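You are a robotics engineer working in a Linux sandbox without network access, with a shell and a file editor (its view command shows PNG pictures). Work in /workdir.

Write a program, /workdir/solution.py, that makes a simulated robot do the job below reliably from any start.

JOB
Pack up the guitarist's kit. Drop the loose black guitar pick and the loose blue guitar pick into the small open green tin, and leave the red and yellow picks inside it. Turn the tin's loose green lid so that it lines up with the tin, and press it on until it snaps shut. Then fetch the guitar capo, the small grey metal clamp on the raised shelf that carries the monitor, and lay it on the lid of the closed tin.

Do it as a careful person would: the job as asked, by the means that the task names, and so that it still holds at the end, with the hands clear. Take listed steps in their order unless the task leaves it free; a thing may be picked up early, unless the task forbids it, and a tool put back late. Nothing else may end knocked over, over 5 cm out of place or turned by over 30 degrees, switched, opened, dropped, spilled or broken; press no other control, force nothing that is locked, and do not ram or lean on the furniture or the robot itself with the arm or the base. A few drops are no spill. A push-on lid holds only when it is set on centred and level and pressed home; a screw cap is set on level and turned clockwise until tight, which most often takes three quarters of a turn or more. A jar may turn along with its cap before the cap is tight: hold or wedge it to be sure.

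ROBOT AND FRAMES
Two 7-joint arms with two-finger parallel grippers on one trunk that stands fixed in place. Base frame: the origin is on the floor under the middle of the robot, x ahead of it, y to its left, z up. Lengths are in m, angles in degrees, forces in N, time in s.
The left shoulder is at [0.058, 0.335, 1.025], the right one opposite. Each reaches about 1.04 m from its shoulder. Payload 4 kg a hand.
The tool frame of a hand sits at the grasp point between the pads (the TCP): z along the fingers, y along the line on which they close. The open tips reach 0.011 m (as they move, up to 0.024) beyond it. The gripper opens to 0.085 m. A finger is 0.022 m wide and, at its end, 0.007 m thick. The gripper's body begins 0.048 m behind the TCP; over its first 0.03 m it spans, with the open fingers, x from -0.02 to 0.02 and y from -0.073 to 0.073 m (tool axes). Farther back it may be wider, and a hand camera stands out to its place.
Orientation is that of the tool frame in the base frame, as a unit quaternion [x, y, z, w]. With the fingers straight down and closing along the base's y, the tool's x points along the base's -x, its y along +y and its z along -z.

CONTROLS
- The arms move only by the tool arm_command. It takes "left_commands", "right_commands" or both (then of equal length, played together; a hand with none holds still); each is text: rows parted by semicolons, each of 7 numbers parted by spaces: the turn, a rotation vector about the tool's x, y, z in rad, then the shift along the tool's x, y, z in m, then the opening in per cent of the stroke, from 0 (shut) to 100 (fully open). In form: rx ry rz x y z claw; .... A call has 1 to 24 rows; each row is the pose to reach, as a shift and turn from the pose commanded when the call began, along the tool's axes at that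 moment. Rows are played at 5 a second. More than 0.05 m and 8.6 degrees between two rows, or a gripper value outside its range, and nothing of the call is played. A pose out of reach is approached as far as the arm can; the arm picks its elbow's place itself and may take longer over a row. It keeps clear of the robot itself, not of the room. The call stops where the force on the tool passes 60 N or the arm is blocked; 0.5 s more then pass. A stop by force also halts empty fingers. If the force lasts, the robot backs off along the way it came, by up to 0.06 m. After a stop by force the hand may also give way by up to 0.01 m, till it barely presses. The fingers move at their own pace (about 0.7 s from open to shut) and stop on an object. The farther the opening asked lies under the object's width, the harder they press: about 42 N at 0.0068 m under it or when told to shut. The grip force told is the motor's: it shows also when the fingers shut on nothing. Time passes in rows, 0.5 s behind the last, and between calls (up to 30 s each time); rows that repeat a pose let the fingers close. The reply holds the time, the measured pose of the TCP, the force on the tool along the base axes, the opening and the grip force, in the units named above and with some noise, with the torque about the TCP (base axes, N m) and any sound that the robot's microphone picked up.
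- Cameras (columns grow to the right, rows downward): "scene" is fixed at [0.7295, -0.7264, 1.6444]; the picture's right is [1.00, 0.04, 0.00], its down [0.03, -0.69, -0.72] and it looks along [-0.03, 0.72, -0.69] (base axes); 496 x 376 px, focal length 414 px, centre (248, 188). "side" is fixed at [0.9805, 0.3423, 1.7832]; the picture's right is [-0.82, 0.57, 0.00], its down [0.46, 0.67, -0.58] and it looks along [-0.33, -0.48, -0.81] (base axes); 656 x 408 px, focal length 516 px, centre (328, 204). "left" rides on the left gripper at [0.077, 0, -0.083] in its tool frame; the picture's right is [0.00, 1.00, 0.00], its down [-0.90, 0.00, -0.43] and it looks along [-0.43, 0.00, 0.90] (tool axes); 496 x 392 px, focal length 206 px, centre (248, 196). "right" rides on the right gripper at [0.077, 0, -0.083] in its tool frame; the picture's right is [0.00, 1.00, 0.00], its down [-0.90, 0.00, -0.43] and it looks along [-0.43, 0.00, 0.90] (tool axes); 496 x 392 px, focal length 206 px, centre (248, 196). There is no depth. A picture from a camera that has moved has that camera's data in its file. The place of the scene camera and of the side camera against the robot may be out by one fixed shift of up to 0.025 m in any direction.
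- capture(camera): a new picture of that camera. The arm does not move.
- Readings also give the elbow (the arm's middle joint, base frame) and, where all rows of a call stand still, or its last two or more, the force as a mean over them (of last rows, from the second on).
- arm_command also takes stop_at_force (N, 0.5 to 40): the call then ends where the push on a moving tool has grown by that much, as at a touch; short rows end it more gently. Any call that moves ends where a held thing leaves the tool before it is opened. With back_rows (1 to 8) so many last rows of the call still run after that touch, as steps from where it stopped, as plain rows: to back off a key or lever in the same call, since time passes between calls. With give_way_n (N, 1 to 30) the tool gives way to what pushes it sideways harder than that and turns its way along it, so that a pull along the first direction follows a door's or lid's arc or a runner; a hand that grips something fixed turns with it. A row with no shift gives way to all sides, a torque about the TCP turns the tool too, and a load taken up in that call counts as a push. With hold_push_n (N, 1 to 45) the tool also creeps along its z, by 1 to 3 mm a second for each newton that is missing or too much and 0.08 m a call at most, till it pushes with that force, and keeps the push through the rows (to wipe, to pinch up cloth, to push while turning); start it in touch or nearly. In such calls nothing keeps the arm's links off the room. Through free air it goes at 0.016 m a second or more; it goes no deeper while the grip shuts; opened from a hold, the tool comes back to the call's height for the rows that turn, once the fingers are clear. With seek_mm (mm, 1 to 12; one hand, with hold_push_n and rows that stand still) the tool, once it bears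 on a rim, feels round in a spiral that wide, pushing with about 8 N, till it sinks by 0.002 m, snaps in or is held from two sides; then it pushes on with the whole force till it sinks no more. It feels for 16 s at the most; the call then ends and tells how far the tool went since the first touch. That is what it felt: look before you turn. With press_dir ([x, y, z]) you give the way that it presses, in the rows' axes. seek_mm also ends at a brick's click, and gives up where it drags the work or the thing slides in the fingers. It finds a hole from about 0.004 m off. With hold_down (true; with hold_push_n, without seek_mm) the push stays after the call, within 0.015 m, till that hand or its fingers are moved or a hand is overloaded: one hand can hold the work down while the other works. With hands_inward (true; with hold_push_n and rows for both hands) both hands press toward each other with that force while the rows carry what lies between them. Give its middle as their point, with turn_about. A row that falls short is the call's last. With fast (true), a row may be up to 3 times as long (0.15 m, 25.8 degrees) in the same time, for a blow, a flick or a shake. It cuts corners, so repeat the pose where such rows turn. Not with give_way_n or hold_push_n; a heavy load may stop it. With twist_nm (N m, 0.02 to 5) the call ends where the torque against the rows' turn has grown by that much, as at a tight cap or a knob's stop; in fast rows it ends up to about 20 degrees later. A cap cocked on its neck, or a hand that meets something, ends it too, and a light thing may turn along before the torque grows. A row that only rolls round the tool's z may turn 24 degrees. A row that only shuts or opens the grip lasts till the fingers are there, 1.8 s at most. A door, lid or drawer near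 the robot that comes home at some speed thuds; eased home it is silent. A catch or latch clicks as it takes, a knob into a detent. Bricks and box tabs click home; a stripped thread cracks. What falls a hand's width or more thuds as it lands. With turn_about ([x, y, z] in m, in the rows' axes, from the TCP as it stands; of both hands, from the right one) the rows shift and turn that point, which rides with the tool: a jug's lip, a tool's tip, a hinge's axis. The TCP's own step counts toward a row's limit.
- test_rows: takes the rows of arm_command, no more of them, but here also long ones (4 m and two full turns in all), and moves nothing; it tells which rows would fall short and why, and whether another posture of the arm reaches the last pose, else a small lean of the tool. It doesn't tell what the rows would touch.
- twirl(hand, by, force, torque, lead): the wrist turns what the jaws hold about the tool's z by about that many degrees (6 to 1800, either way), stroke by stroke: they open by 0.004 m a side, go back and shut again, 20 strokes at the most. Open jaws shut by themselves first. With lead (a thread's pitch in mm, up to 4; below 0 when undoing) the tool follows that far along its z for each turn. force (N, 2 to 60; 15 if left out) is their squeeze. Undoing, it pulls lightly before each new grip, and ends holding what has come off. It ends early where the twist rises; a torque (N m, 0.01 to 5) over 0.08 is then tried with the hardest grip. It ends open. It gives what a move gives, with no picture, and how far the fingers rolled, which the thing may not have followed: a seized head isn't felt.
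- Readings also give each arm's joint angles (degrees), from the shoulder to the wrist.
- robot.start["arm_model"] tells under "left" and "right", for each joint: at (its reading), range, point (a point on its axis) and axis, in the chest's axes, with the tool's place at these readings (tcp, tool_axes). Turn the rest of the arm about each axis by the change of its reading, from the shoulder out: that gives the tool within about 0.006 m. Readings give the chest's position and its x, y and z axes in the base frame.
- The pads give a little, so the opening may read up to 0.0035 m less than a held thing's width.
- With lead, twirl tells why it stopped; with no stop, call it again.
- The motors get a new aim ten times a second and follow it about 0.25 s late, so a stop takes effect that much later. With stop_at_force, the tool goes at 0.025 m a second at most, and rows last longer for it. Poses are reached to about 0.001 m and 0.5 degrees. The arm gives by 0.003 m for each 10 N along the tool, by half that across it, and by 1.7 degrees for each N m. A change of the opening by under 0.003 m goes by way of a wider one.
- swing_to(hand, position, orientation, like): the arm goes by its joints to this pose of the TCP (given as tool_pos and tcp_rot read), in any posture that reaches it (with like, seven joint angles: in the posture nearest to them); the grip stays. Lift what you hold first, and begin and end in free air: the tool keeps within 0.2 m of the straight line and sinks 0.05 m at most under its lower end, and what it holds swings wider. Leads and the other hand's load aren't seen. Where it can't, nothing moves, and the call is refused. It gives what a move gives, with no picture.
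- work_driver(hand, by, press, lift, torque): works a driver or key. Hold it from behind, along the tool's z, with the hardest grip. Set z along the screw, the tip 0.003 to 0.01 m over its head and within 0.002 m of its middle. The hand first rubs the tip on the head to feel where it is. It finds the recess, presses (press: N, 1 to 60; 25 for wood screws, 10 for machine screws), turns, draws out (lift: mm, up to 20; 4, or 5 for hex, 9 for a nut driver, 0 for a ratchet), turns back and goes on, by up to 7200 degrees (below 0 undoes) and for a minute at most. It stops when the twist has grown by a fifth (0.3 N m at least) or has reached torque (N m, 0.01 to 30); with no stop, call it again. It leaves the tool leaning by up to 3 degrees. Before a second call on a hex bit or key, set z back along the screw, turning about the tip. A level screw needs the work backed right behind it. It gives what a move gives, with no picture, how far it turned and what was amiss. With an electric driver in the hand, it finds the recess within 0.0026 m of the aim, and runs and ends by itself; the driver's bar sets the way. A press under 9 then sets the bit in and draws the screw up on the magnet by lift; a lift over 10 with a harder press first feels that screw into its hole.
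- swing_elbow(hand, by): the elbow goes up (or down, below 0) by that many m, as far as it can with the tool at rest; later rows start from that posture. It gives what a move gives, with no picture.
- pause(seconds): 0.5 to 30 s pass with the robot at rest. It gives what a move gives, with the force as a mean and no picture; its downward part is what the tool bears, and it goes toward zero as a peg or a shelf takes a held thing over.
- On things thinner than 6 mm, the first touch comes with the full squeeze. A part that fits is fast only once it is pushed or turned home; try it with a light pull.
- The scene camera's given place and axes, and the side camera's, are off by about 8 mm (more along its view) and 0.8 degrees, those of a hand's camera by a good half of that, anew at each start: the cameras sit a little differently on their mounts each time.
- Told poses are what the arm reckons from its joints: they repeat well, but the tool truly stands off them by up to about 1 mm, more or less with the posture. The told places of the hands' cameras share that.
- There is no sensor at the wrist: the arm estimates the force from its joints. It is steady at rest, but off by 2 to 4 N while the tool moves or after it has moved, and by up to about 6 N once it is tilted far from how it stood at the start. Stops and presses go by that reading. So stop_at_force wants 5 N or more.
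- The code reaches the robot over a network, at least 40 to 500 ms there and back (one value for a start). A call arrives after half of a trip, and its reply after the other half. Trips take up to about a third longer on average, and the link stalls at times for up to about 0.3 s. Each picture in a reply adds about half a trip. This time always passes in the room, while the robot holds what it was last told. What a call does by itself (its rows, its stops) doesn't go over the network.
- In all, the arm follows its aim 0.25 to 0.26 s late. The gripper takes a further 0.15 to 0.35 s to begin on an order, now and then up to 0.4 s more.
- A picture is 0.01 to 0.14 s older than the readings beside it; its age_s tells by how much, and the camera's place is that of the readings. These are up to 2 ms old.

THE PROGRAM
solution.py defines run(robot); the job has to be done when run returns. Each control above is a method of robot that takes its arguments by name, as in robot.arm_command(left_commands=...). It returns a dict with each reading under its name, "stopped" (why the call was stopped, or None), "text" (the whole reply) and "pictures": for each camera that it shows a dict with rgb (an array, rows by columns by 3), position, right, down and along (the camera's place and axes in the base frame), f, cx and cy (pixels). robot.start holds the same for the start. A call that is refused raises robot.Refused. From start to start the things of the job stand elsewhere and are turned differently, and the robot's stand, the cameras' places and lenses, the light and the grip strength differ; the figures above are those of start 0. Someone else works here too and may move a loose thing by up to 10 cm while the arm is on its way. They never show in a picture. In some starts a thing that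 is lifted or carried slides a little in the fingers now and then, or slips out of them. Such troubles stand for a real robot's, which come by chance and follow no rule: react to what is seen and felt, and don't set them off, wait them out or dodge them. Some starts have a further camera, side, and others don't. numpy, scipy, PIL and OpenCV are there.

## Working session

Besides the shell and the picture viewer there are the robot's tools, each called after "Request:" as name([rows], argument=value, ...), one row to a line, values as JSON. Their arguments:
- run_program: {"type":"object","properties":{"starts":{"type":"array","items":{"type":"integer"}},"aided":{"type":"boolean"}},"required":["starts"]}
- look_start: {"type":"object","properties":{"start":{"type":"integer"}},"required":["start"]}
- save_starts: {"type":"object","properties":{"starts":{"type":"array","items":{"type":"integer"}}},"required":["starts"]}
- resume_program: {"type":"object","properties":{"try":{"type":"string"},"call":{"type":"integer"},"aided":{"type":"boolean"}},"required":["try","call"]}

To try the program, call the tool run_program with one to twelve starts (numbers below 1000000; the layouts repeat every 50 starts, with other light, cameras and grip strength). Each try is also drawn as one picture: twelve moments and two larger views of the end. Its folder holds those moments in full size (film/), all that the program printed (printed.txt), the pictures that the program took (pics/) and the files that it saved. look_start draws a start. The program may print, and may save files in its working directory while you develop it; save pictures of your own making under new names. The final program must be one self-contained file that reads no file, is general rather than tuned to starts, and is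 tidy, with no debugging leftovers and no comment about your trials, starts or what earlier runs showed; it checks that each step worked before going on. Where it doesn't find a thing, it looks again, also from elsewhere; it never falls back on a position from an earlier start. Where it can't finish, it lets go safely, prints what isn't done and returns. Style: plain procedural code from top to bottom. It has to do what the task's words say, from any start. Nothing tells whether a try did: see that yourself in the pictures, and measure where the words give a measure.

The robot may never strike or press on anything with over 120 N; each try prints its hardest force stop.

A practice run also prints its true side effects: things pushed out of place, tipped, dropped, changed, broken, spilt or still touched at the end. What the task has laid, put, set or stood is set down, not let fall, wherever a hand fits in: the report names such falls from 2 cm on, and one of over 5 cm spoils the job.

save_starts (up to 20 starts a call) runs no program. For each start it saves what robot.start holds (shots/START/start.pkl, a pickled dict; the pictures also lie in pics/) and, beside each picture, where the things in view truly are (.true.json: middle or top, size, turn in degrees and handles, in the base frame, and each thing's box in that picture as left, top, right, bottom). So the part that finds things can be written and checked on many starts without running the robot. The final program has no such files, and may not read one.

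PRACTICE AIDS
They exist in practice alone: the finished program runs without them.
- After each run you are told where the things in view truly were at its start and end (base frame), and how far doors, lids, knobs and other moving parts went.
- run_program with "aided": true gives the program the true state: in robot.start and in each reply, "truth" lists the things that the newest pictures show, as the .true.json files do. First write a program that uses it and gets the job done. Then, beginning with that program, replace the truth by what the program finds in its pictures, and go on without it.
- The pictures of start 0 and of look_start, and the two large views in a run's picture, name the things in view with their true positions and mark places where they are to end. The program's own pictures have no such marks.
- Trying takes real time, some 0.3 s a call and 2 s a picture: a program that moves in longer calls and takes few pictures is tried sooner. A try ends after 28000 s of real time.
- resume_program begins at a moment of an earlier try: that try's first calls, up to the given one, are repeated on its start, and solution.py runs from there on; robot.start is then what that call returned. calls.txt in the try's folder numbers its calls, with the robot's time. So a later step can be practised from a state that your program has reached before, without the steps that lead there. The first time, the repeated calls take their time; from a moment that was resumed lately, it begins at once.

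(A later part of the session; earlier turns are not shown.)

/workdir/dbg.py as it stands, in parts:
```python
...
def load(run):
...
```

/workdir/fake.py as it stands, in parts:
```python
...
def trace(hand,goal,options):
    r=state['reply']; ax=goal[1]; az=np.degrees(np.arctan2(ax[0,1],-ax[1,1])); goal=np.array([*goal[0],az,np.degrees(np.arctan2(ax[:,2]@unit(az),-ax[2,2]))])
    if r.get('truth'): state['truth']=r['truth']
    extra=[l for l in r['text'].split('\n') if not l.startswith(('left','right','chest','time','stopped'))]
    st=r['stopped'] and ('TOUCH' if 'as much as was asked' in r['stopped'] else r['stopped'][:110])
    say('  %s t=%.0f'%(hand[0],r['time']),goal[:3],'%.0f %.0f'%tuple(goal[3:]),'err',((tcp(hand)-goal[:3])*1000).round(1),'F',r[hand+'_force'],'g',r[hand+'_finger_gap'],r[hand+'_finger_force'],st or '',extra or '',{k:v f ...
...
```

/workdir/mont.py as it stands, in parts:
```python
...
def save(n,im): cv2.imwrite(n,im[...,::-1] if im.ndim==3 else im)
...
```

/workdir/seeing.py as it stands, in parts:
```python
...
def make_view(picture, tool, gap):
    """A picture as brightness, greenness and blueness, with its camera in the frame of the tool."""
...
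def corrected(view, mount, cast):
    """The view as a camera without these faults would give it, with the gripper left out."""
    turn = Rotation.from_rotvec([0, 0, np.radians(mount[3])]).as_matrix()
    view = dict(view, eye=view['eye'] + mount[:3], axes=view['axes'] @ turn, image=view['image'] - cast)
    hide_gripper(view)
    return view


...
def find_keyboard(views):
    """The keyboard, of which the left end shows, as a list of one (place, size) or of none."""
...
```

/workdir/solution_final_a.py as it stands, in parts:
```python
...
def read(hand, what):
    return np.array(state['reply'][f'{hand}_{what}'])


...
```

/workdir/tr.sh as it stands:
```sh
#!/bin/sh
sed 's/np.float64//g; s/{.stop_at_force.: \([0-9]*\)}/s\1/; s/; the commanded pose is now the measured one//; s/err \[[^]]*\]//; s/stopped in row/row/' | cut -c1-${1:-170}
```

View /workdir/v/a.png

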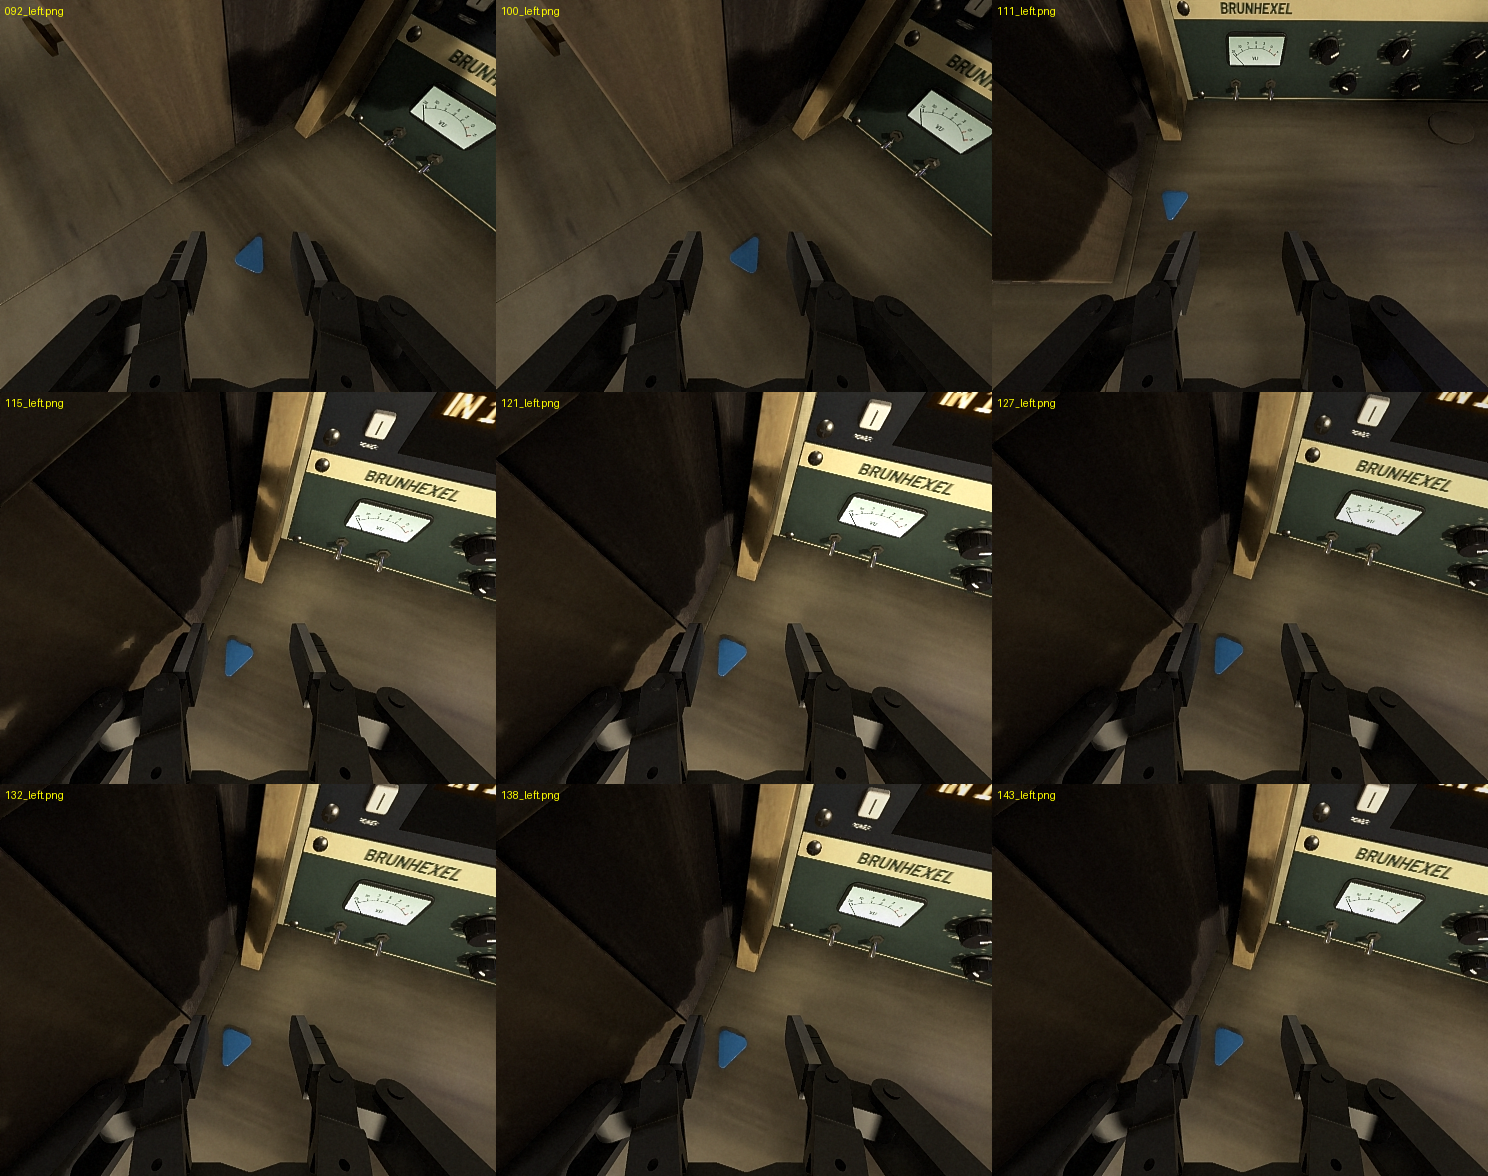

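```bash
cd /workdir && cat runs/081_start42/trace.txt | ./tr.sh 130 | grep -n 'saw\|LOOK\|HEIGHT' | sed -n 1,50p; python3 - <<'E'
import json,numpy as np
def ray(f,px):
    j=json.load(open(f'runs/080_start42/pics/{f}_left.json'))
    d=np.array(j['along'])+(px[0]-j['cx'])/j['f']*np.array(j['right'])+(px[1]-j['cy'])/j['f']*np.array(j['down'])
    return np.array(j['position']),d
def on(f,px,z=0.82):
    p,d=ray(f,px); return (p+d*(z-p[2])/d[2]).round(3)
for px in [(172,183),(235,145),(0,305),(296,132),(308,138),(347,116),(250,255)]: print(px,on('092',px))
for px in [(1113-992,283),(1130-992,193),(1163-992,139),(1181-992,139),(1193-992,100),(1175-992,204),(0,283)]: print(px,on('111',px))
E
ls shots | wc -l; ls; cat sm.py | head -40
```

```text
5:LOOK 0 left survey
7:LOOK 1 left survey
9:LOOK 2 left survey
13:LOOK 3 right survey
15:LOOK 4 right survey
17:LOOK 5 right survey
19:   saw tin [  0.6223   0.0257   0.84   -45.3125] off [0.3 0.7] z 0.0 turn -0.3 tilt 0
20:   saw lid [0.6303 0.1998 0.828  0.3125] off [ 0.3 -0.2] z 1.0 turn 0.3 tilt 0
21:   saw black [ 0.6404  0.1091  0.8212 95.25  ] off [0.4 1.1] z 0.2 turn -0.8 tilt 0
22:   saw blue [ 0.7873  0.3499  0.8212 28.75  ] off [-0.7 -0.1] z 0.2 turn -0.2 tilt 0
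26:LOOK 6 right pinch
27:   saw black [ 0.6399  0.109   0.8212 95.125 ] off [-0.1  1. ] z 0.2 turn -0.9 tilt 0
30:HEIGHT right -0.3
36:LOOK 7 right bring_to_tin
37:   saw lid [ 0.6308  0.2022  0.828  -0.625 ] off [0.8 2.2] z 1.0 turn -0.6 tilt 0
39:LOOK 8 right bring_to_tin
40:   saw tin [  0.6228   0.0255   0.84   -45.625 ] off [0.8 0.5] z 0.0 turn -0.6 tilt 0
42:LOOK 9 right bring_to_tin
43:   saw lid [ 0.6309  0.2017  0.828  -0.3125] off [0.9 1.7] z 1.0 turn -0.3 tilt 0
45:LOOK 10 right bring_to_tin
46:   saw tin [  0.6221   0.026    0.84   -45.9375] off [0.1 1. ] z 0.0 turn -0.9 tilt 0
48:LOOK 11 right bring_to_tin
49:   saw lid [ 0.6308  0.2022  0.828  -0.625 ] off [0.8 2.2] z 1.0 turn -0.6 tilt 0
51:LOOK 12 right bring_to_tin
52:   saw tin [  0.622    0.026    0.84   -45.7812] off [0. 1.] z 0.0 turn -0.8 tilt 0
54:LOOK 13 right bring_to_tin
55:   saw lid [ 0.6308  0.2025  0.828  -0.7812] off [0.8 2.5] z 1.0 turn -0.8 tilt 0
56:   saw tin [  0.6204   0.0235   0.84   -43.7188] off [-1.6 -1.5] z 0.0 turn 1.3 tilt 0
63:LOOK 14 right stow_pick
64:   saw tin [  0.6209   0.0253   0.84   -45.3125] off [-1.1  0.3] z 0.0 turn -0.3 tilt 0
65:   saw lid [ 0.6306  0.2023  0.828  -0.4688] off [0.6 2.3] z 1.0 turn -0.5 tilt 0
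71:LOOK 15 left pinch
72:   saw blue [ 0.7872  0.3493  0.8212 28.875 ] off [-0.8 -0.7] z 0.2 turn -0.1 tilt 0
75:HEIGHT left 0.2
88:LOOK 16 left stow_pick
89:   saw tin [  0.6224   0.026    0.84   -44.8438] off [0.4 1. ] z 0.0 turn 0.2 tilt 0
93:LOOK 17 left inspect
94:   saw tin [  0.6229   0.0261   0.84   -45.7812] off [0.9 1.1] z 0.0 turn -0.8 tilt 0
98:LOOK 18 left inspect
99:   saw lid [ 0.6302  0.2006  0.828  -0.1562] off [0.2 0.6] z 1.0 turn -0.2 tilt 0
102:HEIGHT left 1.0
107:LOOK 19 left bring_lid
115:LOOK 20 left inspect
116:   saw closed tin [  0.6299   0.0262   0.842  -46.0938] off [-0.1  1.2] z -1.0 turn -0.1 tilt 0
122:LOOK 21 right search_capo
125:LOOK 22 right take_capo
126:   saw capo [  0.9866  -0.3091   0.991  355.75     1.    ] off [-1.4 -1.1] z -9.0 turn -1.2 tilt 2
135:LOOK 23 right bring_capo
136:   saw closed tin [  0.631    0.0278   0.842  -46.25  ] off [1.  2.8] z -1.0 turn -0.2 tilt 0
142:LOOK 24 right lay_capo
(172, 183) [0.764 0.437 0.82 ]
(235, 145) [0.834 0.436 0.82 ]
(0, 305) [0.62  0.425 0.82 ]
(296, 132) [0.892 0.412 0.82 ]
(308, 138) [0.896 0.399 0.82 ]
(347, 116) [0.948 0.395 0.82 ]
(250, 255) [0.782 0.345 0.82 ]
(121, 283) [0.761 0.44  0.82 ]
(138, 193) [0.835 0.443 0.82 ]
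(171, 139) [0.894 0.423 0.82 ]
(189, 139) [0.894 0.405 0.82 ]
(201, 100) [0.947 0.398 0.82 ]
(183, 204) [0.824 0.402 0.82 ]
(0, 283) [0.761 0.53  0.82 ]
140
__pycache__
aid.py
build.sh
cal.pkl
cal2.pkl
cams.pkl
capo_stats.pkl
core.py
data.py
dbg.py
desk_stats.pkl
e1.py
e10.py
e11.py
e13.py
e14.py
e15.py
e16.py
e17.py
e18.py
e19.py
e2.py
e20.py
e21.py
e22.py
e23.py
e24.py
e3.py
e4.py
e5.py
e6.py
e7.py
e8.py
e9.py
ev.py
ev.sh
exp.sh
fake.py
fakevision.py
job.py
job_024.py
job_049.py
job_056.py
job_064.py
job_071.py
job_072.py
job_079.py
job_aided.py
lib0.py
lib1.py
lib2.py
log.sh
mont.py
motion.py
motion_024.py
motion_049.py
motion_056.py
motion_064.py
motion_071.py
motion_072.py
motion_079.py
motion_aided.py
mounts.pkl
o1.txt
o10.txt
o2.txt
o9.txt
old_solution.py
pics
res.sh
rows.pkl
runs
seeing.py
seeing_024.py
seeing_049.py
seeing_056.py
seeing_064.py
seeing_071.py
seeing_072.py
seeing_079.py
shelf_stats.pkl
shots
show.py
sm.py
solution.py
solution_final_a.py
start0
t1.py
t10.py
t11.py
t12.py
t13.py
t14.py
t15.py
t16.py
t17.py
t18.py
t19.py
t2.py
t20.py
t21.py
t22.py
t23.py
t24.py
t25.py
t26.py
t27.py
t28.py
t29.py
t3.py
t30.py
t31.py
t32.py
t33.py
t34.py
t35.py
t36.py
t37.py
t38.py
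t39.py
t4.py
t40.py
t41.py
t42.py
t43.py
t44.py
t45.py
t46.py
t47.py
t5.py
t6.py
t7.py
t8.py
t9.py
tab.py
tab2.py
tab3.py
tj.sh
tr.sh
truth.py
v
#!/usr/bin/env python3
# short summary of traces
import sys,glob,re
for d in sorted(glob.glob('/workdir/runs/%s'%sys.argv[1]),key=lambda d:(d.split('/')[-1][:3],int(d.split('start')[-1]))):
    try: L=open(d+'/trace.txt').read().split('\n')
    except Exception as e: print(d,e); continue
    t=[re.search(r't=(\d+)',l) for l in L]; t=[int(m.group(1)) for m in t if m]
    ev=[]
    for l in L:
        w=l.split()
        if not w: continue
        if w[0]=='PINCH': ev.append('p'+w[1][:3]+('+' if w[-1]=='True' else '-'))
        elif w[0]=='CARRIED': ev.append('c'+('+' if w[-1]=='True' else '-'))
        elif w[0]=='SEARCH': ev.append('S:'+w[1] if not(w[1]=='capo' and w[2]=='None') else 'Sh')
        elif w[0]=='LID': ev.append('L' if w[1] not in('False','None') else 'L0')
        elif w[0]=='SEAT': ev.append('s')
        elif w[0]=='SNAP': ev.append('snap'+('+' if w[-1]=='True' else '-'))
        elif w[0]=='CAPO': ev.append('C')
        elif w[0]=='LAID': ev.append('laid'+('+' if w[-1]=='True' else '-'))
        elif w[0]=='NUDGE': ev.append('N')
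        elif w[0]=='SLIDE': ev.append('slide')
    print(d.split('/')[-1],'t=%d'%t[-1],'looks',sum(l.startswith('LOOK') for l in L),' '.join(ev),'|',open(d+'/printed.txt').read().strip().split('\n')[-1][:100])
```

```bash
cd /workdir && cat t19.py; python3 t19.py 081_start42 2 5 7 8 13 15; python3 - <<'E'
from PIL import Image
a=Image.open('/workdir/runs/080_start42/pics/000_scene.png').convert('RGB'); b=Image.open('/workdir/runs/080_start42/pics/000_side.png').convert('RGB')
import numpy as np
g=lambda im: Image.fromarray((255*(np.asarray(im)/255.)**0.6).astype('uint8'))
W=Image.new('RGB',(1312,752+816)); W.paste(g(a).resize((992,752),Image.LANCZOS),(0,0)); W.paste(g(b).resize((1312,816),Image.LANCZOS),(0,752)); W.save('/workdir/v/b.png')
E
```

```text
exec(open('/workdir/dbg.py').read())
import sys
L=load(sys.argv[1])
ims=[L[int(i)]['pic']['rgb'] for i in sys.argv[2:]]
while len(ims)%3: ims.append(ims[0]*0)
im=np.vstack([np.hstack(ims[i:i+3]) for i in range(0,len(ims),3)])
im=(255*(im/255.)**0.7).astype(np.uint8)
Image.fromarray(im).save('v/a.png')
```

View /workdir/v/a.png

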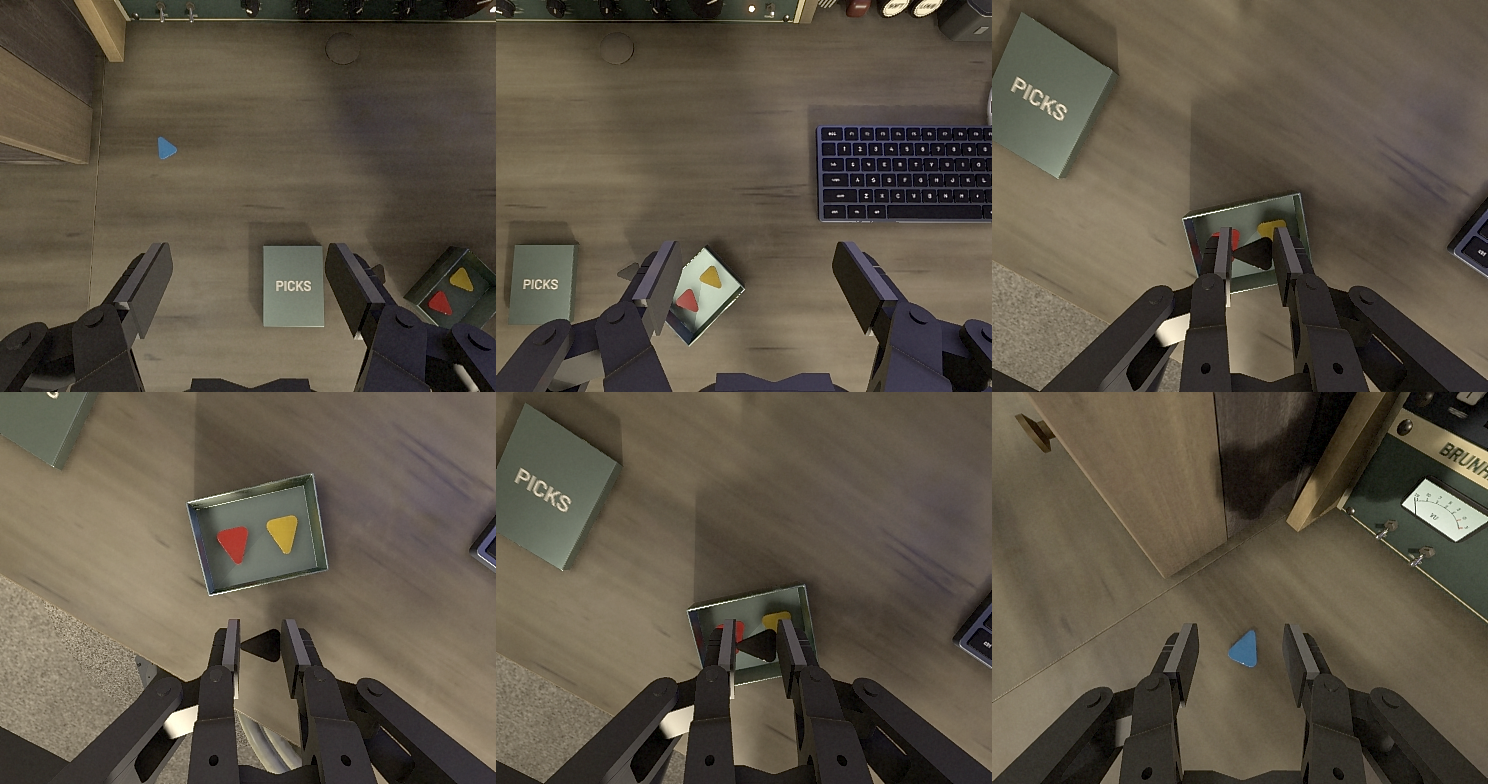

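View /workdir/v/b.png

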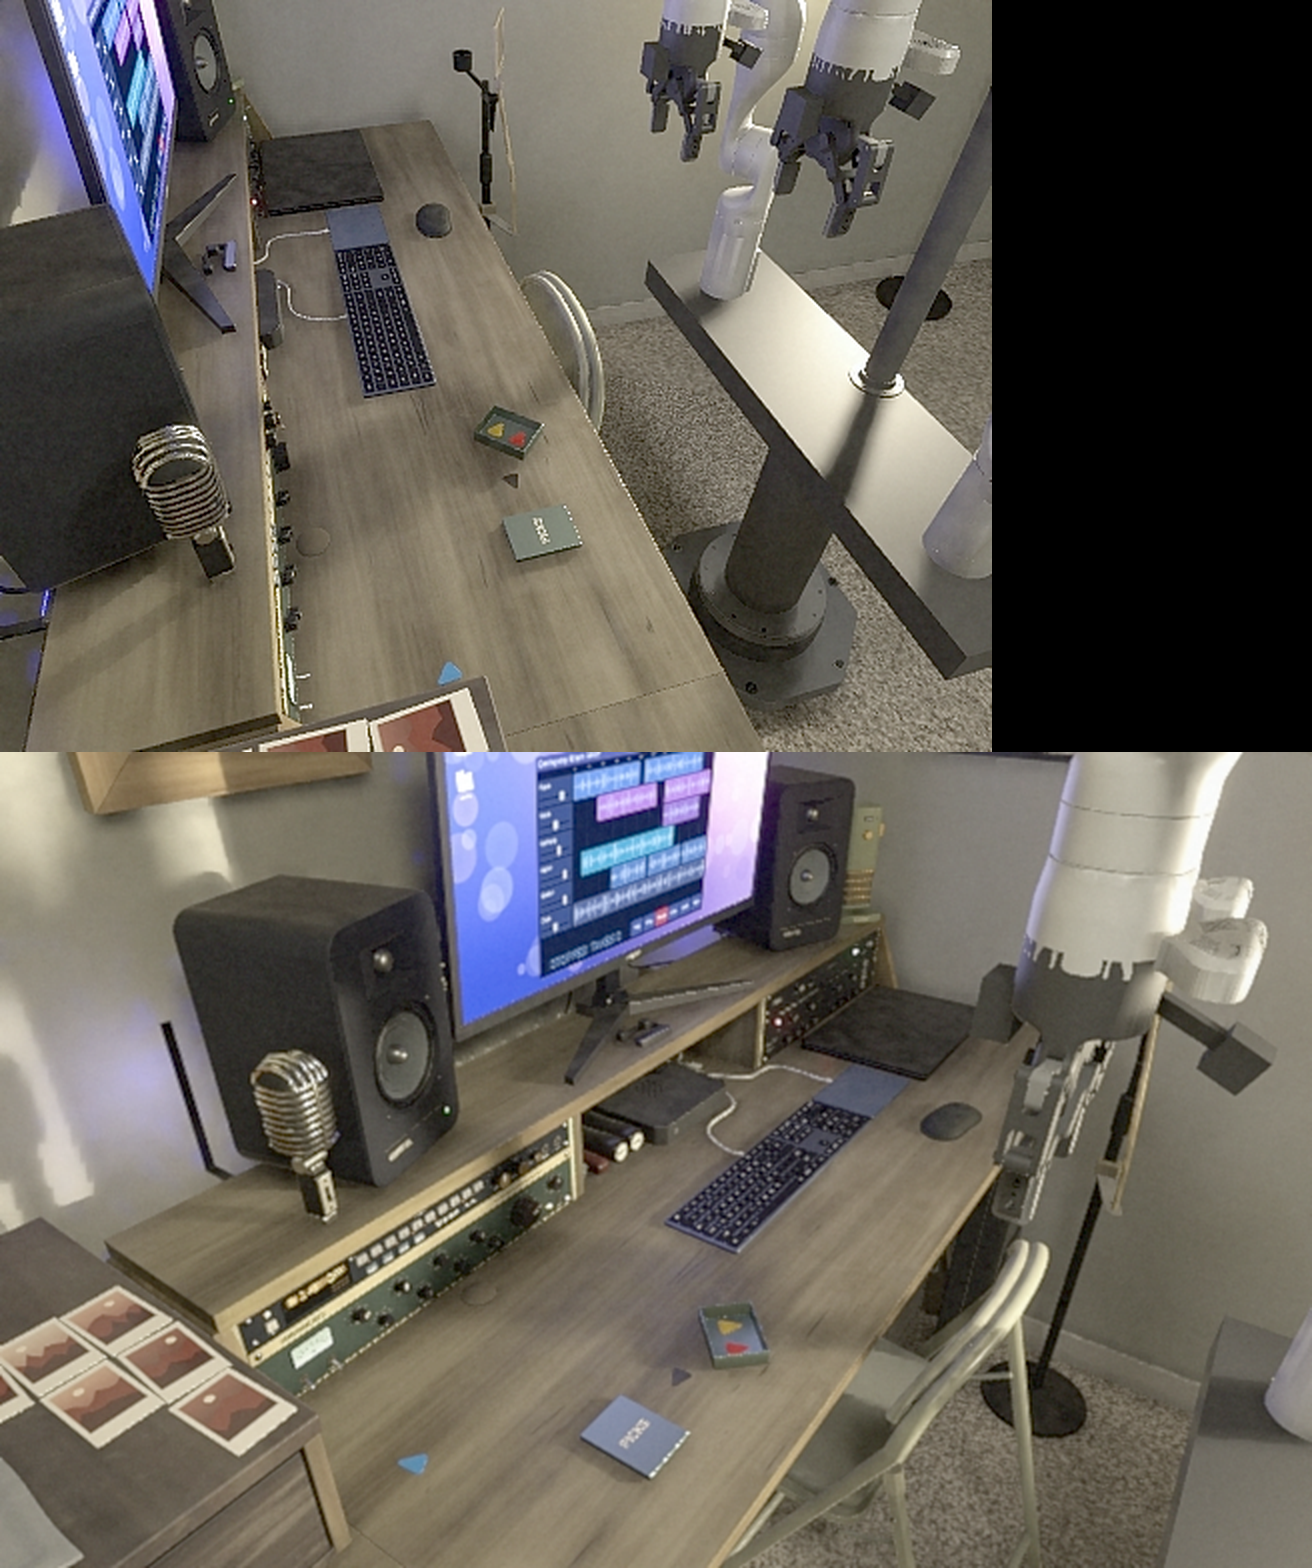

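```bash
cd /workdir && cat dbg.py; cat exp.sh; cat e24.py; cat > t48.py <<'E'
exec(open('/workdir/dbg.py').read())
import glob,re,os
seen=set()
for d in sorted(glob.glob('runs/0[5-8]*_start*'),reverse=True):
    s=int(d.split('start')[-1])
    if s in seen or not os.path.exists(d+'/log.pkl'): continue
    L=load(d.split('/')[-1])
    if len(L)<8 or L[5]['tag']!='survey': continue
    m={}
    for e in L:
        if e['mount'] is not None and e['cast'] is not None: m[e['hand']]=(e['mount'],e['cast'])
    if 'right' not in m: continue
    seen.add(s)
    views=[corrected(make_view(e['pic'],e['pose'],e['gap']),*m['right']) for e in L[3:6]]
    k=find_keyboard(views)
    print(s,s%50,'near %.3f far %.3f left %.4f'%(k[0][0][0]-k[0][1][0]/2,k[0][0][0]+k[0][1][0]/2,k[0][0][1]+0.22) if k else None,flush=True)
E
timeout 550 python3 t48.py > o48.txt; sort -k8 -n o48.txt | awk '{printf "%s ", $8} END{print NR}'; sort -k4 -n o48.txt | awk '{printf "%s ", $4}'; grep None o48.txt
```

```text
exec(open('/workdir/solution.py').read().replace("open('trace.txt','w')","open('/dev/null','w')"))
from PIL import Image
import glob
state.update(cover='lid',places={},keyboard=[],loose=[],no_capo=[]); state['lid_handled']=False
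def load(run):
    L=pickle.load(open(glob.glob('/workdir/runs/%s/log.pkl'%run.split('/')[-1])[0],'rb'))
    for hand in ('left','right'):
        S=[e for e in L if e['tag']=='survey' and e['hand']==hand][:3]
        M=[e['mount'] for e in L if e['hand']==hand and e.get('mount') is not None]
        if not S: continue
        own=[make_view(e['pic'],e['pose'],e['gap']) for e in S]
        m=M[0] if M else fit_mount(own); c=fit_cast([corrected(v,m,0) for v in own])
        for e in L:
            if e['hand']==hand: e['mount']=m; e['cast']=c
    return L
def view_of(e): return corrected(make_view(e['pic'],e['pose'],e['gap']),e['mount'],e['cast'] if e.get('cast') is not None else 0)
def tplace(e,name):
    return [np.array([*t['centre'][:2],t['foot_top_z'][1],t['yaw']-90]) for t in e['truth'] if t['name']==name]
def draw(e,v,items,k=2):
    im=cv2.resize(e['pic']['rgb'],None,fx=k,fy=k,interpolation=cv2.INTER_CUBIC).copy()
    for outline,place,col in items:
        for a,b in to_pixels(v,outline,np.array(place)[None])[0]: cv2.line(im,tuple(((a+.5)*k).astype(int)),tuple(((b+.5)*k).astype(int)),col,1)
    return im
#!/bin/sh
cd /workdir; cat motion.py fake.py seeing.py job.py $1 > solution.py; python3 -m py_compile solution.py

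_run=run
class Shifted:
    def __init__(s,robot,dz):
        s.r=robot; s.dz=dz; s.Refused=robot.Refused; s.start=s.fix(robot.start)
    def fix(s,reply):
        reply=dict(reply)
        for h in SHOULDER:
            if h+'_tool_pos' in reply: reply[h+'_tool_pos']=(np.array(reply[h+'_tool_pos'])+s.dz*UP).tolist()
        reply['pictures']={k:dict(p,position=(np.array(p['position'])+s.dz*UP).tolist()) for k,p in (reply.get('pictures') or {}).items()}
        return reply
    def arm_command(s,**k): return s.fix(s.r.arm_command(**k))
    def capture(s,**k): return s.fix(s.r.capture(**k))
    def swing_to(s,**k): return s.fix(s.r.swing_to(**dict(k,position=(np.array(k['position'])-s.dz*UP).tolist())))
def run(robot):
    print('dz',DZ); _run(Shifted(robot,DZ))
DZ=-0.0035
-0.1565 -0.1550 -0.1550 -0.1550 -0.1550 -0.1550 -0.1550 -0.1535 -0.1535 -0.1535 -0.1535 -0.1535 -0.1535 -0.1535 -0.1520 -0.1520 -0.1520 -0.1505 -0.1085 -0.1085 -0.1085 -0.1085 -0.1085 -0.1070 -0.1070 -0.1070 -0.1070 -0.1070 -0.1070 -0.1070 -0.1070 -0.1070 -0.1070 -0.1070 -0.1070 -0.1070 -0.1070 -0.1070 -0.1070 -0.1055 -0.1055 -0.1055 -0.1055 -0.1055 -0.1055 -0.1055 -0.1055 -0.1055 -0.1055 -0.1055 -0.1055 -0.1055 -0.1055 -0.1055 -0.1055 -0.1055 -0.1055 -0.1055 -0.1055 -0.1055 -0.1055 -0.1055 -0.1055 -0.1055 -0.1040 -0.1040 -0.1040 -0.1040 -0.1040 -0.1040 -0.1040 -0.1040 -0.1040 -0.1025 -0.0605 -0.0605 -0.0590 -0.0590 -0.0590 -0.0590 -0.0590 -0.0590 82
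0.692 0.695 0.695 0.695 0.695 0.695 0.695 0.697 0.697 0.697 0.697 0.697 0.697 0.697 0.697 0.697 0.697 0.697 0.697 0.697 0.697 0.697 0.697 0.697 0.697 0.697 0.697 0.697 0.697 0.698 0.698 0.698 0.698 0.698 0.698 0.698 0.698 0.698 0.698 0.698 0.698 0.698 0.698 0.698 0.698 0.698 0.698 0.698 0.698 0.698 0.698 0.698 0.698 0.698 0.698 0.698 0.698 0.698 0.698 0.698 0.698 0.698 0.698 0.698 0.698 0.698 0.698 0.698 0.698 0.698 0.698 0.698 0.698 0.698 0.698 0.700 0.700 0.700 0.700 0.700 0.700 0.700 
```

```bash
cd /workdir && python3 - <<'E'
from PIL import Image,ImageDraw
import numpy as np
g=lambda im: Image.fromarray((255*(np.asarray(im)/255.)**0.55).astype('uint8'))
W=Image.new('RGB',(496*3,392*2))
for i,n in enumerate(['230','243','236','197','009','012']):
    im=g(Image.open(f'runs/080_start42/pics/{n}_left.png').convert('RGB')); ImageDraw.Draw(im).text((5,5),n,fill='yellow'); W.paste(im,(496*(i%3),392*(i//3)))
W.save('v/a.png')
E
```

```text
(no output)
```

View /workdir/v/a.png

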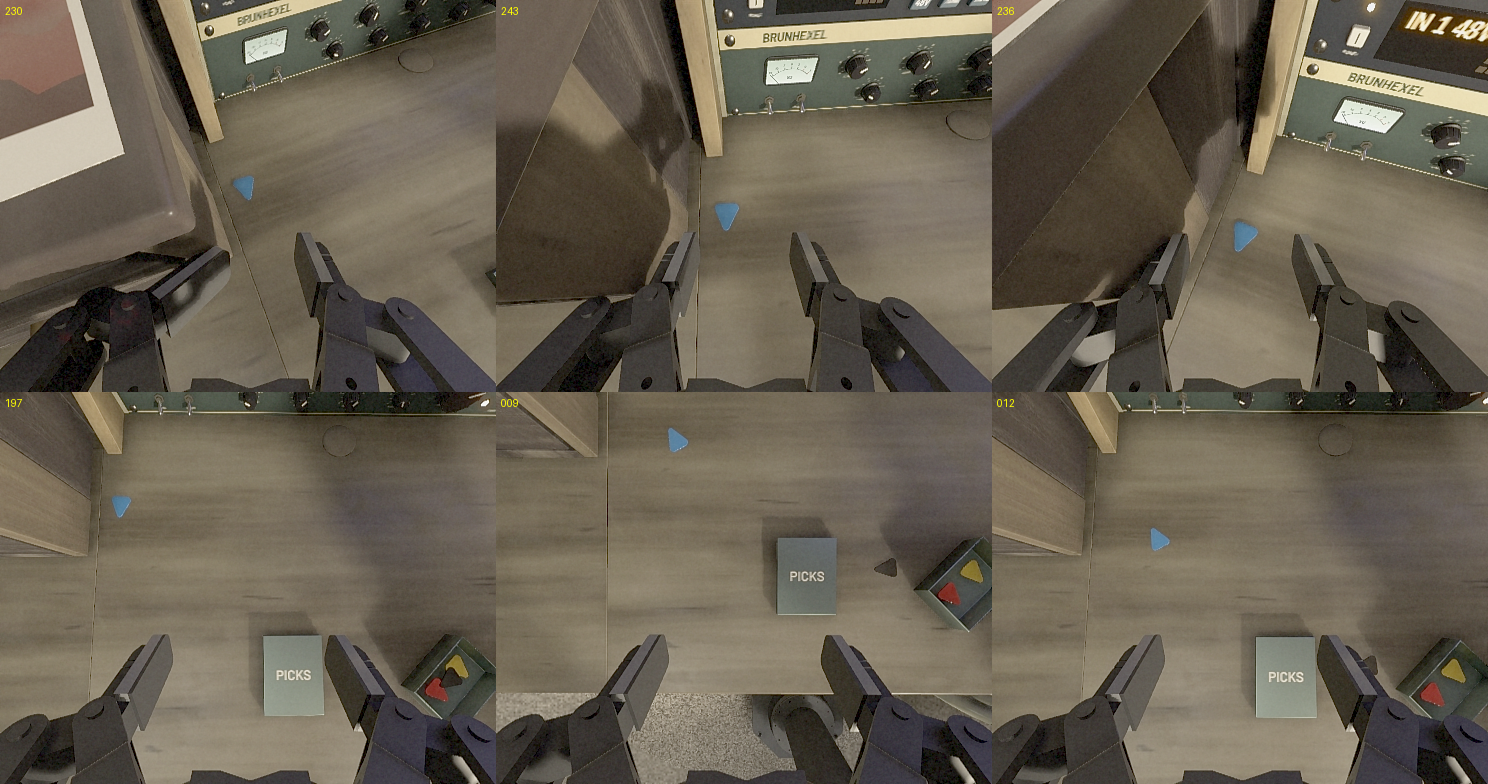

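```bash
cd /workdir && python3 - <<'E'
import json,numpy as np
def ray(f,px):
    j=json.load(open(f'runs/080_start42/pics/{f}_left.json'))
    d=np.array(j['along'])+(px[0]-j['cx'])/j['f']*np.array(j['right'])+(px[1]-j['cy'])/j['f']*np.array(j['down'])
    return np.array(j['position']),d
def on(f,px,z=0.82):
    p,d=ray(f,px); return (p+d*(z-p[2])/d[2]).round(3)
print('top corner',[on('230',(180,220),z) for z in (0.96,0.97,0.98)], on('230',(110,0),0.98))
print('under corner',[on('230',(197,228),z) for z in (0.95,0.96,0.97)])
print('foot',on('009',(598-496,457-392)),on('012',(1082-992,554-392)),on('197',(88,556-392)),on('243',(498-496,303)))
print('cheek',on('012',(1098-992,452-392)),on('012',(1116-992,452-392)),on('243',(705-496,157)),on('243',(723-496,157)))
print('rack',on('012',(1125-992,411-392)),on('012',(1480-992,416-392)),on('243',(735-496,118)))
def tri(a,b):
    (p,d),(q,e)=a,b; t=np.linalg.lstsq(np.column_stack([d,-e]),q-p,rcond=None)[0]; return (p+d*t[0]).round(3),(q+e*t[1]).round(3)
print('knob',tri(ray('243',(853-496,68)),ray('236',(1447-992,138))), 'toggle',tri(ray('243',(768-496,108)),ray('236',(1328-992,146))))
print('cheek top',tri(ray('243',(730-496,41)),ray('236',(1312-992,69))))
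print('overhang lower edge',tri(ray('243',(571-496,63)),ray('236',(1147-992,90))))
print('drawer knob',[on('092',(45,38),z) for z in (0.88,0.9,0.92)])
E
python3 - <<'E'
import json,glob,collections
for f in sorted(glob.glob('/workdir/shots/*/pics/*.true.json'))[:1]+sorted(glob.glob('/workdir/start0/pics/*.true.json')):
    print(f); 
    j=json.load(open(f))
    print([t['name'] for t in (j if isinstance(j,list) else j.get('things',j))][:40])
E
sed -n 195,300p motion.py
```

```text
top corner [array([0.768, 0.441, 0.96 ]), array([0.765, 0.438, 0.97 ]), array([0.761, 0.436, 0.98 ])] [0.851 0.439 0.98 ]
under corner [array([0.766, 0.438, 0.95 ]), array([0.763, 0.436, 0.96 ]), array([0.761, 0.434, 0.97 ])]
foot [0.766 0.44  0.82 ] [0.765 0.441 0.82 ] [0.764 0.441 0.82 ] [0.764 0.591 0.82 ]
cheek [0.895 0.428 0.82 ] [0.895 0.406 0.82 ] [0.891 0.424 0.82 ] [0.89  0.404 0.82 ]
rack [0.95  0.397 0.82 ] [ 0.944 -0.055  0.82 ] [0.943 0.389 0.82 ]
knob (array([0.908, 0.295, 0.897]), array([0.909, 0.291, 0.901])) toggle (array([0.912, 0.357, 0.861]), array([0.913, 0.353, 0.862]))
cheek top (array([0.947, 0.387, 0.9  ]), array([0.947, 0.386, 0.901]))
overhang lower edge (array([0.828, 0.437, 0.962]), array([0.829, 0.435, 0.961]))
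drawer knob [array([0.748, 0.581, 0.88 ]), array([0.752, 0.532, 0.9  ]), array([0.756, 0.484, 0.92 ])]
/workdir/shots/0/pics/000_left.true.json
['guitar pick', 'pick tin', 'guitar pick', 'guitar capo', 'tin lid', 'guitar pick', 'guitar pick']


def tcp(hand):
    return read(hand, 'tool_pos') - state[hand]['too_high'] * UP


def tool_pose(hand):
    return tcp(hand), Rotation.from_quat(read(hand, 'tcp_rot')).as_matrix()


def adopt(hand, pos, axes):
    """Takes this as the pose that the hand was last told."""
    az = np.degrees(np.arctan2(axes[0, 1], -axes[1, 1]))
    lean, roll = np.degrees(np.arcsin([axes[:, 2] @ unit(az), -axes[2, 1]]))
    state[hand].update(pos=pos, axes=axes, lean=lean, roll=roll, az=bearing(hand, pos) + wrap(az - bearing(hand, pos)))


def play(hand, poses, **options):
    """Leads a hand through poses (position, axes); tells whether it got to the last one."""
    arm = state[hand]
    for first in range(0, len(poses), 24):
        part = poses[first:first + 24]
        rows = [[*Rotation.from_matrix(arm['axes'].T @ axes).as_rotvec(), *(arm['axes'].T @ (pos - arm['pos'])),
                 min(100, arm['gap'] / 0.000851)] for pos, axes in part]
        text = ';'.join(' '.join(f'{value:.5f}' for value in row) for row in rows)
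        state['reply'] = state['robot'].arm_command(**{f'{hand}_commands': text}, **options)
        trace(hand, part[-1], options)#DEBUG
        state['snapped'] |= 'snap' in state['reply']['text']
        pos, axes = tool_pose(hand)
        astray = np.linalg.norm(pos - part[-1][0]) > 0.012 or np.linalg.norm(axes - part[-1][1]) > 0.1
        if state['reply']['stopped'] or astray or 'hold_push_n' in options:
            if astray and not state['reply']['stopped']: say('ASTRAY')#DEBUG
            adopt(hand, pos, axes)
            return False
        adopt(hand, *part[-1])
    return True


def move(hand, pos=None, az=None, lean=None, gap=None, roll=0, step=0.04, hold=0, **options):
    """Goes straight to a pose, of which what is None stays; tells whether it got there."""
    arm = state[hand]
    start = np.array([*arm['pos'], arm['az'], arm['lean'], arm['roll']])
    goal = np.array([*(arm['pos'] if pos is None else pos), arm['az'] if az is None else az,
                     arm['lean'] if lean is None else lean, roll])
    goal[3] = bearing(hand, goal) + wrap(goal[3] - bearing(hand, goal))
    arm['gap'] = arm['gap'] if gap is None else gap
    change = goal - start
    count = int(np.ceil(max(0.5, np.linalg.norm(change[:3]) / step, np.linalg.norm(change[3:]) / 7.5)))
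    way = [start + change * min(1, (i + 1) / count) for i in range(count + hold)]
    return play(hand, [(pose[:3], frame(*pose[3:])) for pose in way], **options)


def aim(hand, pos):
    """The pose to command so that the hand, with its present offset, ends over pos."""
    return pos + at_height(state[hand]['pos'] - tcp(hand), 0)


def rise(hand, by, **options):
    return move(hand, state[hand]['pos'] + by * UP, **options)


def lift_clear(hand, z):
    """Raises an empty hand to at least this height."""
    for _ in range(2):
        if state[hand]['pos'][2] < z - 0.002:
            move(hand, at_height(state[hand]['pos'], z))


def feel_down(hand, pos, **options):
    """Sinks slowly toward pos until it touches; returns how far above pos it ended."""
    move(hand, pos, step=0.003, stop_at_force=5, **options)
    return tcp(hand)[2] - pos[2]


def touch_desk(hand, pos):
    """Feels for the desk, due at pos, and corrects the height that the arm reckons; tells whether the way was free."""
    arm = state[hand]
    error = feel_down(hand, pos - 0.009 * UP) - 0.009
    if abs(arm['too_high'] + error) > 0.0055:
        return error < 0
    arm.update(too_high=arm['too_high'] + error, pos=arm['pos'] - error * UP)
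    say('HEIGHT', hand, round(arm['too_high'] * 1000, 1))#DEBUG
    return True


def twist(hand):
    """How far the joints that turn the arm about itself have wound up; the last one may go farther."""
    return (abs(read(hand, 'joint angles')[::2]) - [0, 0, 0, 55]).max()


def unwind(hand):
    """Swings the arm into an easy posture with the hand staying where it is."""
    arm = state[hand]
    position = arm['pos'] + arm['too_high'] * UP
    with contextlib.suppress(state['robot'].Refused):
        state['reply'] = state['robot'].swing_to(hand=hand, position=position.tolist(), like=EASY_POSTURE,
                                                 orientation=Rotation.from_matrix(arm['axes']).as_quat().tolist())
        say('UNWIND', hand, state['reply']['stopped'], read(hand, 'joint angles'))#DEBUG
        if state['reply']['stopped']:
            adopt(hand, *tool_pose(hand))


def park(hand):
    if not state[hand]['parked']:
        lift_clear(hand, DESK + 0.08)
        move(hand, [0.40, 0.46 if hand == 'left' else -0.46, 1.10], 0, 15)
```

```bash
cd /workdir && cat > t49.py <<'E'
import glob,re,numpy as np
out=[];n=0;runs=0;drops=[]
for d in sorted(glob.glob('runs/0[5-8]*_start*/trace.txt')):
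    L=open(d).read().split('\n'); last={}; pend=None; runs+=1
    for l in L:
        m=re.match(r'\s+saw (black|blue) \[\s*(\S+)\s+(\S+)',l)
        if m:
            p=np.array([float(m[2]),float(m[3])])
            if pend and pend[0]==m[1]:
                out.append((np.linalg.norm(p-pend[1]),d[5:17],pend[1],p)); pend=None
            last[m[1]]=p
        w=l.split()
        if w and w[0]=='PINCH':
            n+=1
            if w[-1]=='False' and w[1] in last: pend=(w[1],last[w[1]])
print(runs,n,len(out)); a=np.array([o[0] for o in out]); print([(t,(a>t).sum()) for t in (0.003,0.01,0.02,0.03,0.05,0.08)])
for o in sorted(out,key=lambda o:-o[0])[:14]: print(round(o[0],3),*o[1:])
E
python3 t49.py; grep -n 'reachable\|FURNITURE' motion.py seeing.py job.py | cut -c1-170
```

```text
109 314 115
[(0.003, np.int64(52)), (0.01, np.int64(14)), (0.02, np.int64(0)), (0.03, np.int64(0)), (0.05, np.int64(0)), (0.08, np.int64(0))]
0.019 064_start151 [ 0.6194 -0.0082] [ 0.6099 -0.025 ]
0.019 075_start156 [ 0.6446 -0.0104] [ 0.6622 -0.0041]
0.018 071_start170 [0.7006 0.2849] [0.7171 0.291 ]
0.016 075_start156 [0.7556 0.3133] [0.7507 0.2978]
0.014 079_start179 [0.518  0.0381] [0.5124 0.0505]
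0.013 056_start151 [ 0.6213 -0.006 ] [ 0.6345 -0.0056]
0.013 056_start119 [0.6847 0.0123] [0.6972 0.015 ]
0.012 075_start156 [0.7483 0.2948] [0.7566 0.3029]
0.011 079_start176 [ 0.5086 -0.0776] [ 0.5061 -0.0668]
0.011 079_start185 [0.6951 0.0514] [0.6963 0.0623]
0.011 056_start224 [ 0.8355 -0.0164] [ 0.8389 -0.006 ]
0.011 078_start168 [0.6872 0.3032] [0.6903 0.3134]
0.011 075_start156 [ 0.6625 -0.0032] [ 0.6544 -0.01  ]
0.011 065_start130 [0.7473 0.1545] [0.7381 0.1596]
motion.py:29:FURNITURE = [(np.array([1.125, 0, SHELF, 0]), (0.40, 2.0)), (np.array([0.975, 0.63, 0.985, 0]), (0.40, 0.50))]
motion.py:104:def reachable(hand, pos, az, lean, roll=0):
motion.py:140:            + max(0, 0.015 - clearance(pos, az, lean, gap, FURNITURE)) * 200)
motion.py:342:        if not options or reachable(hand, *pose):
motion.py:355:        options.append((cost + 5 * (not reachable(hand, spot, heading, lean)), spot, heading))
seeing.py:257:            if all(outside(place, *thing) > 0.02 for thing in FURNITURE + state['keyboard'])
job.py:122:                    if reachable(hand, pos + 0.03 * UP, az, lean):
job.py:178:        if reachable(hand, pos + 0.02 * UP, az, lean):
job.py:260:        if reachable(hand, pos + 0.035 * UP, az, lean) and reachable(hand, end + [0.007, 0, 0.02], end_az, lean):
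job.py:262:                    + max(0, 0.015 - clearance(end, end_az, lean, 0.078, FURNITURE)) * 200
job.py:302:            if reachable(hand, pos + 0.04 * UP, az, lean) and reachable(hand, *wall_pose(goal, side, flip, lean), lean):
job.py:350:    roll = next((share * roll for share in (1, 0.7, 0.4) if reachable(hand, pos, az, lean, share * roll)), 0)
job.py:418:             and reachable(hand, spot, arm['az'], arm['lean'])]
job.py:539:        if reachable(hand, pos + 0.035 * UP, az, lean):
job.py:541:            options.append((cost + max(0, 0.015 - clearance(pos, az, lean, FULL_GAP, FURNITURE)) * 200, heading))
job.py:555:        laying = reachable(hand, pos + 0.03 * UP, az, lean) and plan_laying(hand, flip, lean)
job.py:673:        if room and all(reachable(hand, spot, az, each) for each in (lean, *TURNING_OVER)):
```

```bash
cd /workdir && cat > t50.py <<'E'
import glob,re,json,numpy as np
# layouts
rows=[]
for s in range(50):
    T={}
    for f in glob.glob(f'shots/{s}/pics/*.true.json'):
        for t in json.load(open(f)): T[(t['name'],tuple(np.round(t['centre'][:2],3)))]=t
    if not T: continue
    capo=[t for t in T.values() if t['name']=='guitar capo']
    if not capo: continue
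    sh=round(capo[0]['centre'][1]+0.308,2)
    for t in T.values():
        if t['name']=='pick tin' or t['name']=='guitar pick' and t['centre'][2]<0.823: rows.append((t['name'],s,t['centre'][0],t['centre'][1]-sh,t['yaw']))
for n in ('pick tin','guitar pick'):
    R=[r for r in rows if r[0]==n]; a=np.array([r[2:4] for r in R]); print(n,len(R),a.min(0),a.max(0)); print(sorted([(round(r[2],3),round(r[3],3),r[1]) for r in R if r[3]>0.27],key=lambda r:-r[1]))
# moves by others
seen=set()
for d in sorted(glob.glob('runs/0*_start*/trace.txt')):
    L=open(d).read().split('\n'); last={}; handled=set(); out=[]; sh=None
    for l in L:
        m=re.match(r'\s+saw (black|blue|tin|lid|closed tin|capo) \[\s*(\S+)\s+(\S+)\s+(\S+)',l)
        if m:
            p=np.array([float(m[2]),float(m[3])]); n=m[1]
            if n=='capo' and float(m[4])>0.95 and sh is None: sh=round((p[1]+0.308)/0.05)*0.05
            if n in last and n not in handled and np.linalg.norm(p-last[n])>0.025: out.append((n,last[n],p))
            last[n]=p
        w=l.split()
        if w and w[0]=='PINCH' and w[-1]=='True': handled.add(w[1])
        if w and w[0]=='LID': handled.add('lid')
        if w and w[0]=='CAPO' and w[-1]=='True': handled.add('capo')
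    s=d.split('start')[1].split('/')[0]
    for n,a,b in out:
        if (s,n) not in seen: print(d[5:17],n,'shift',sh,a,'->',b,round(np.linalg.norm(a-b),3))
        seen.add((s,n))
E
python3 t50.py; python3 - <<'E'
import json,numpy as np
def ray(f,px):
    j=json.load(open(f'/workdir/runs/080_start42/pics/{f}_left.json'))
    d=np.array(j['along'])+(px[0]-j['cx'])/j['f']*np.array(j['right'])+(px[1]-j['cy'])/j['f']*np.array(j['down'])
    return np.array(j['position']),d
def tri(a,b):
    (p,d),(q,e)=a,b; t=np.linalg.lstsq(np.column_stack([d,-e]),q-p,rcond=None)[0]; return (p+d*t[0]).round(3),(q+e*t[1]).round(3)
print(tri(ray('092',(38,42)),ray('230',(33,330))))
E
```

```text
(array([0.745, 0.547, 0.893]), array([0.759, 0.551, 0.898]))Traceback (most recent call last):
  File "/workdir/t50.py", line 7, in <module>
    for t in json.load(open(f)): T[(t['name'],tuple(np.round(t['centre'][:2],3)))]=t
                                    ~^^^^^^^^
TypeError: string indices must be integers, not 'str'
```

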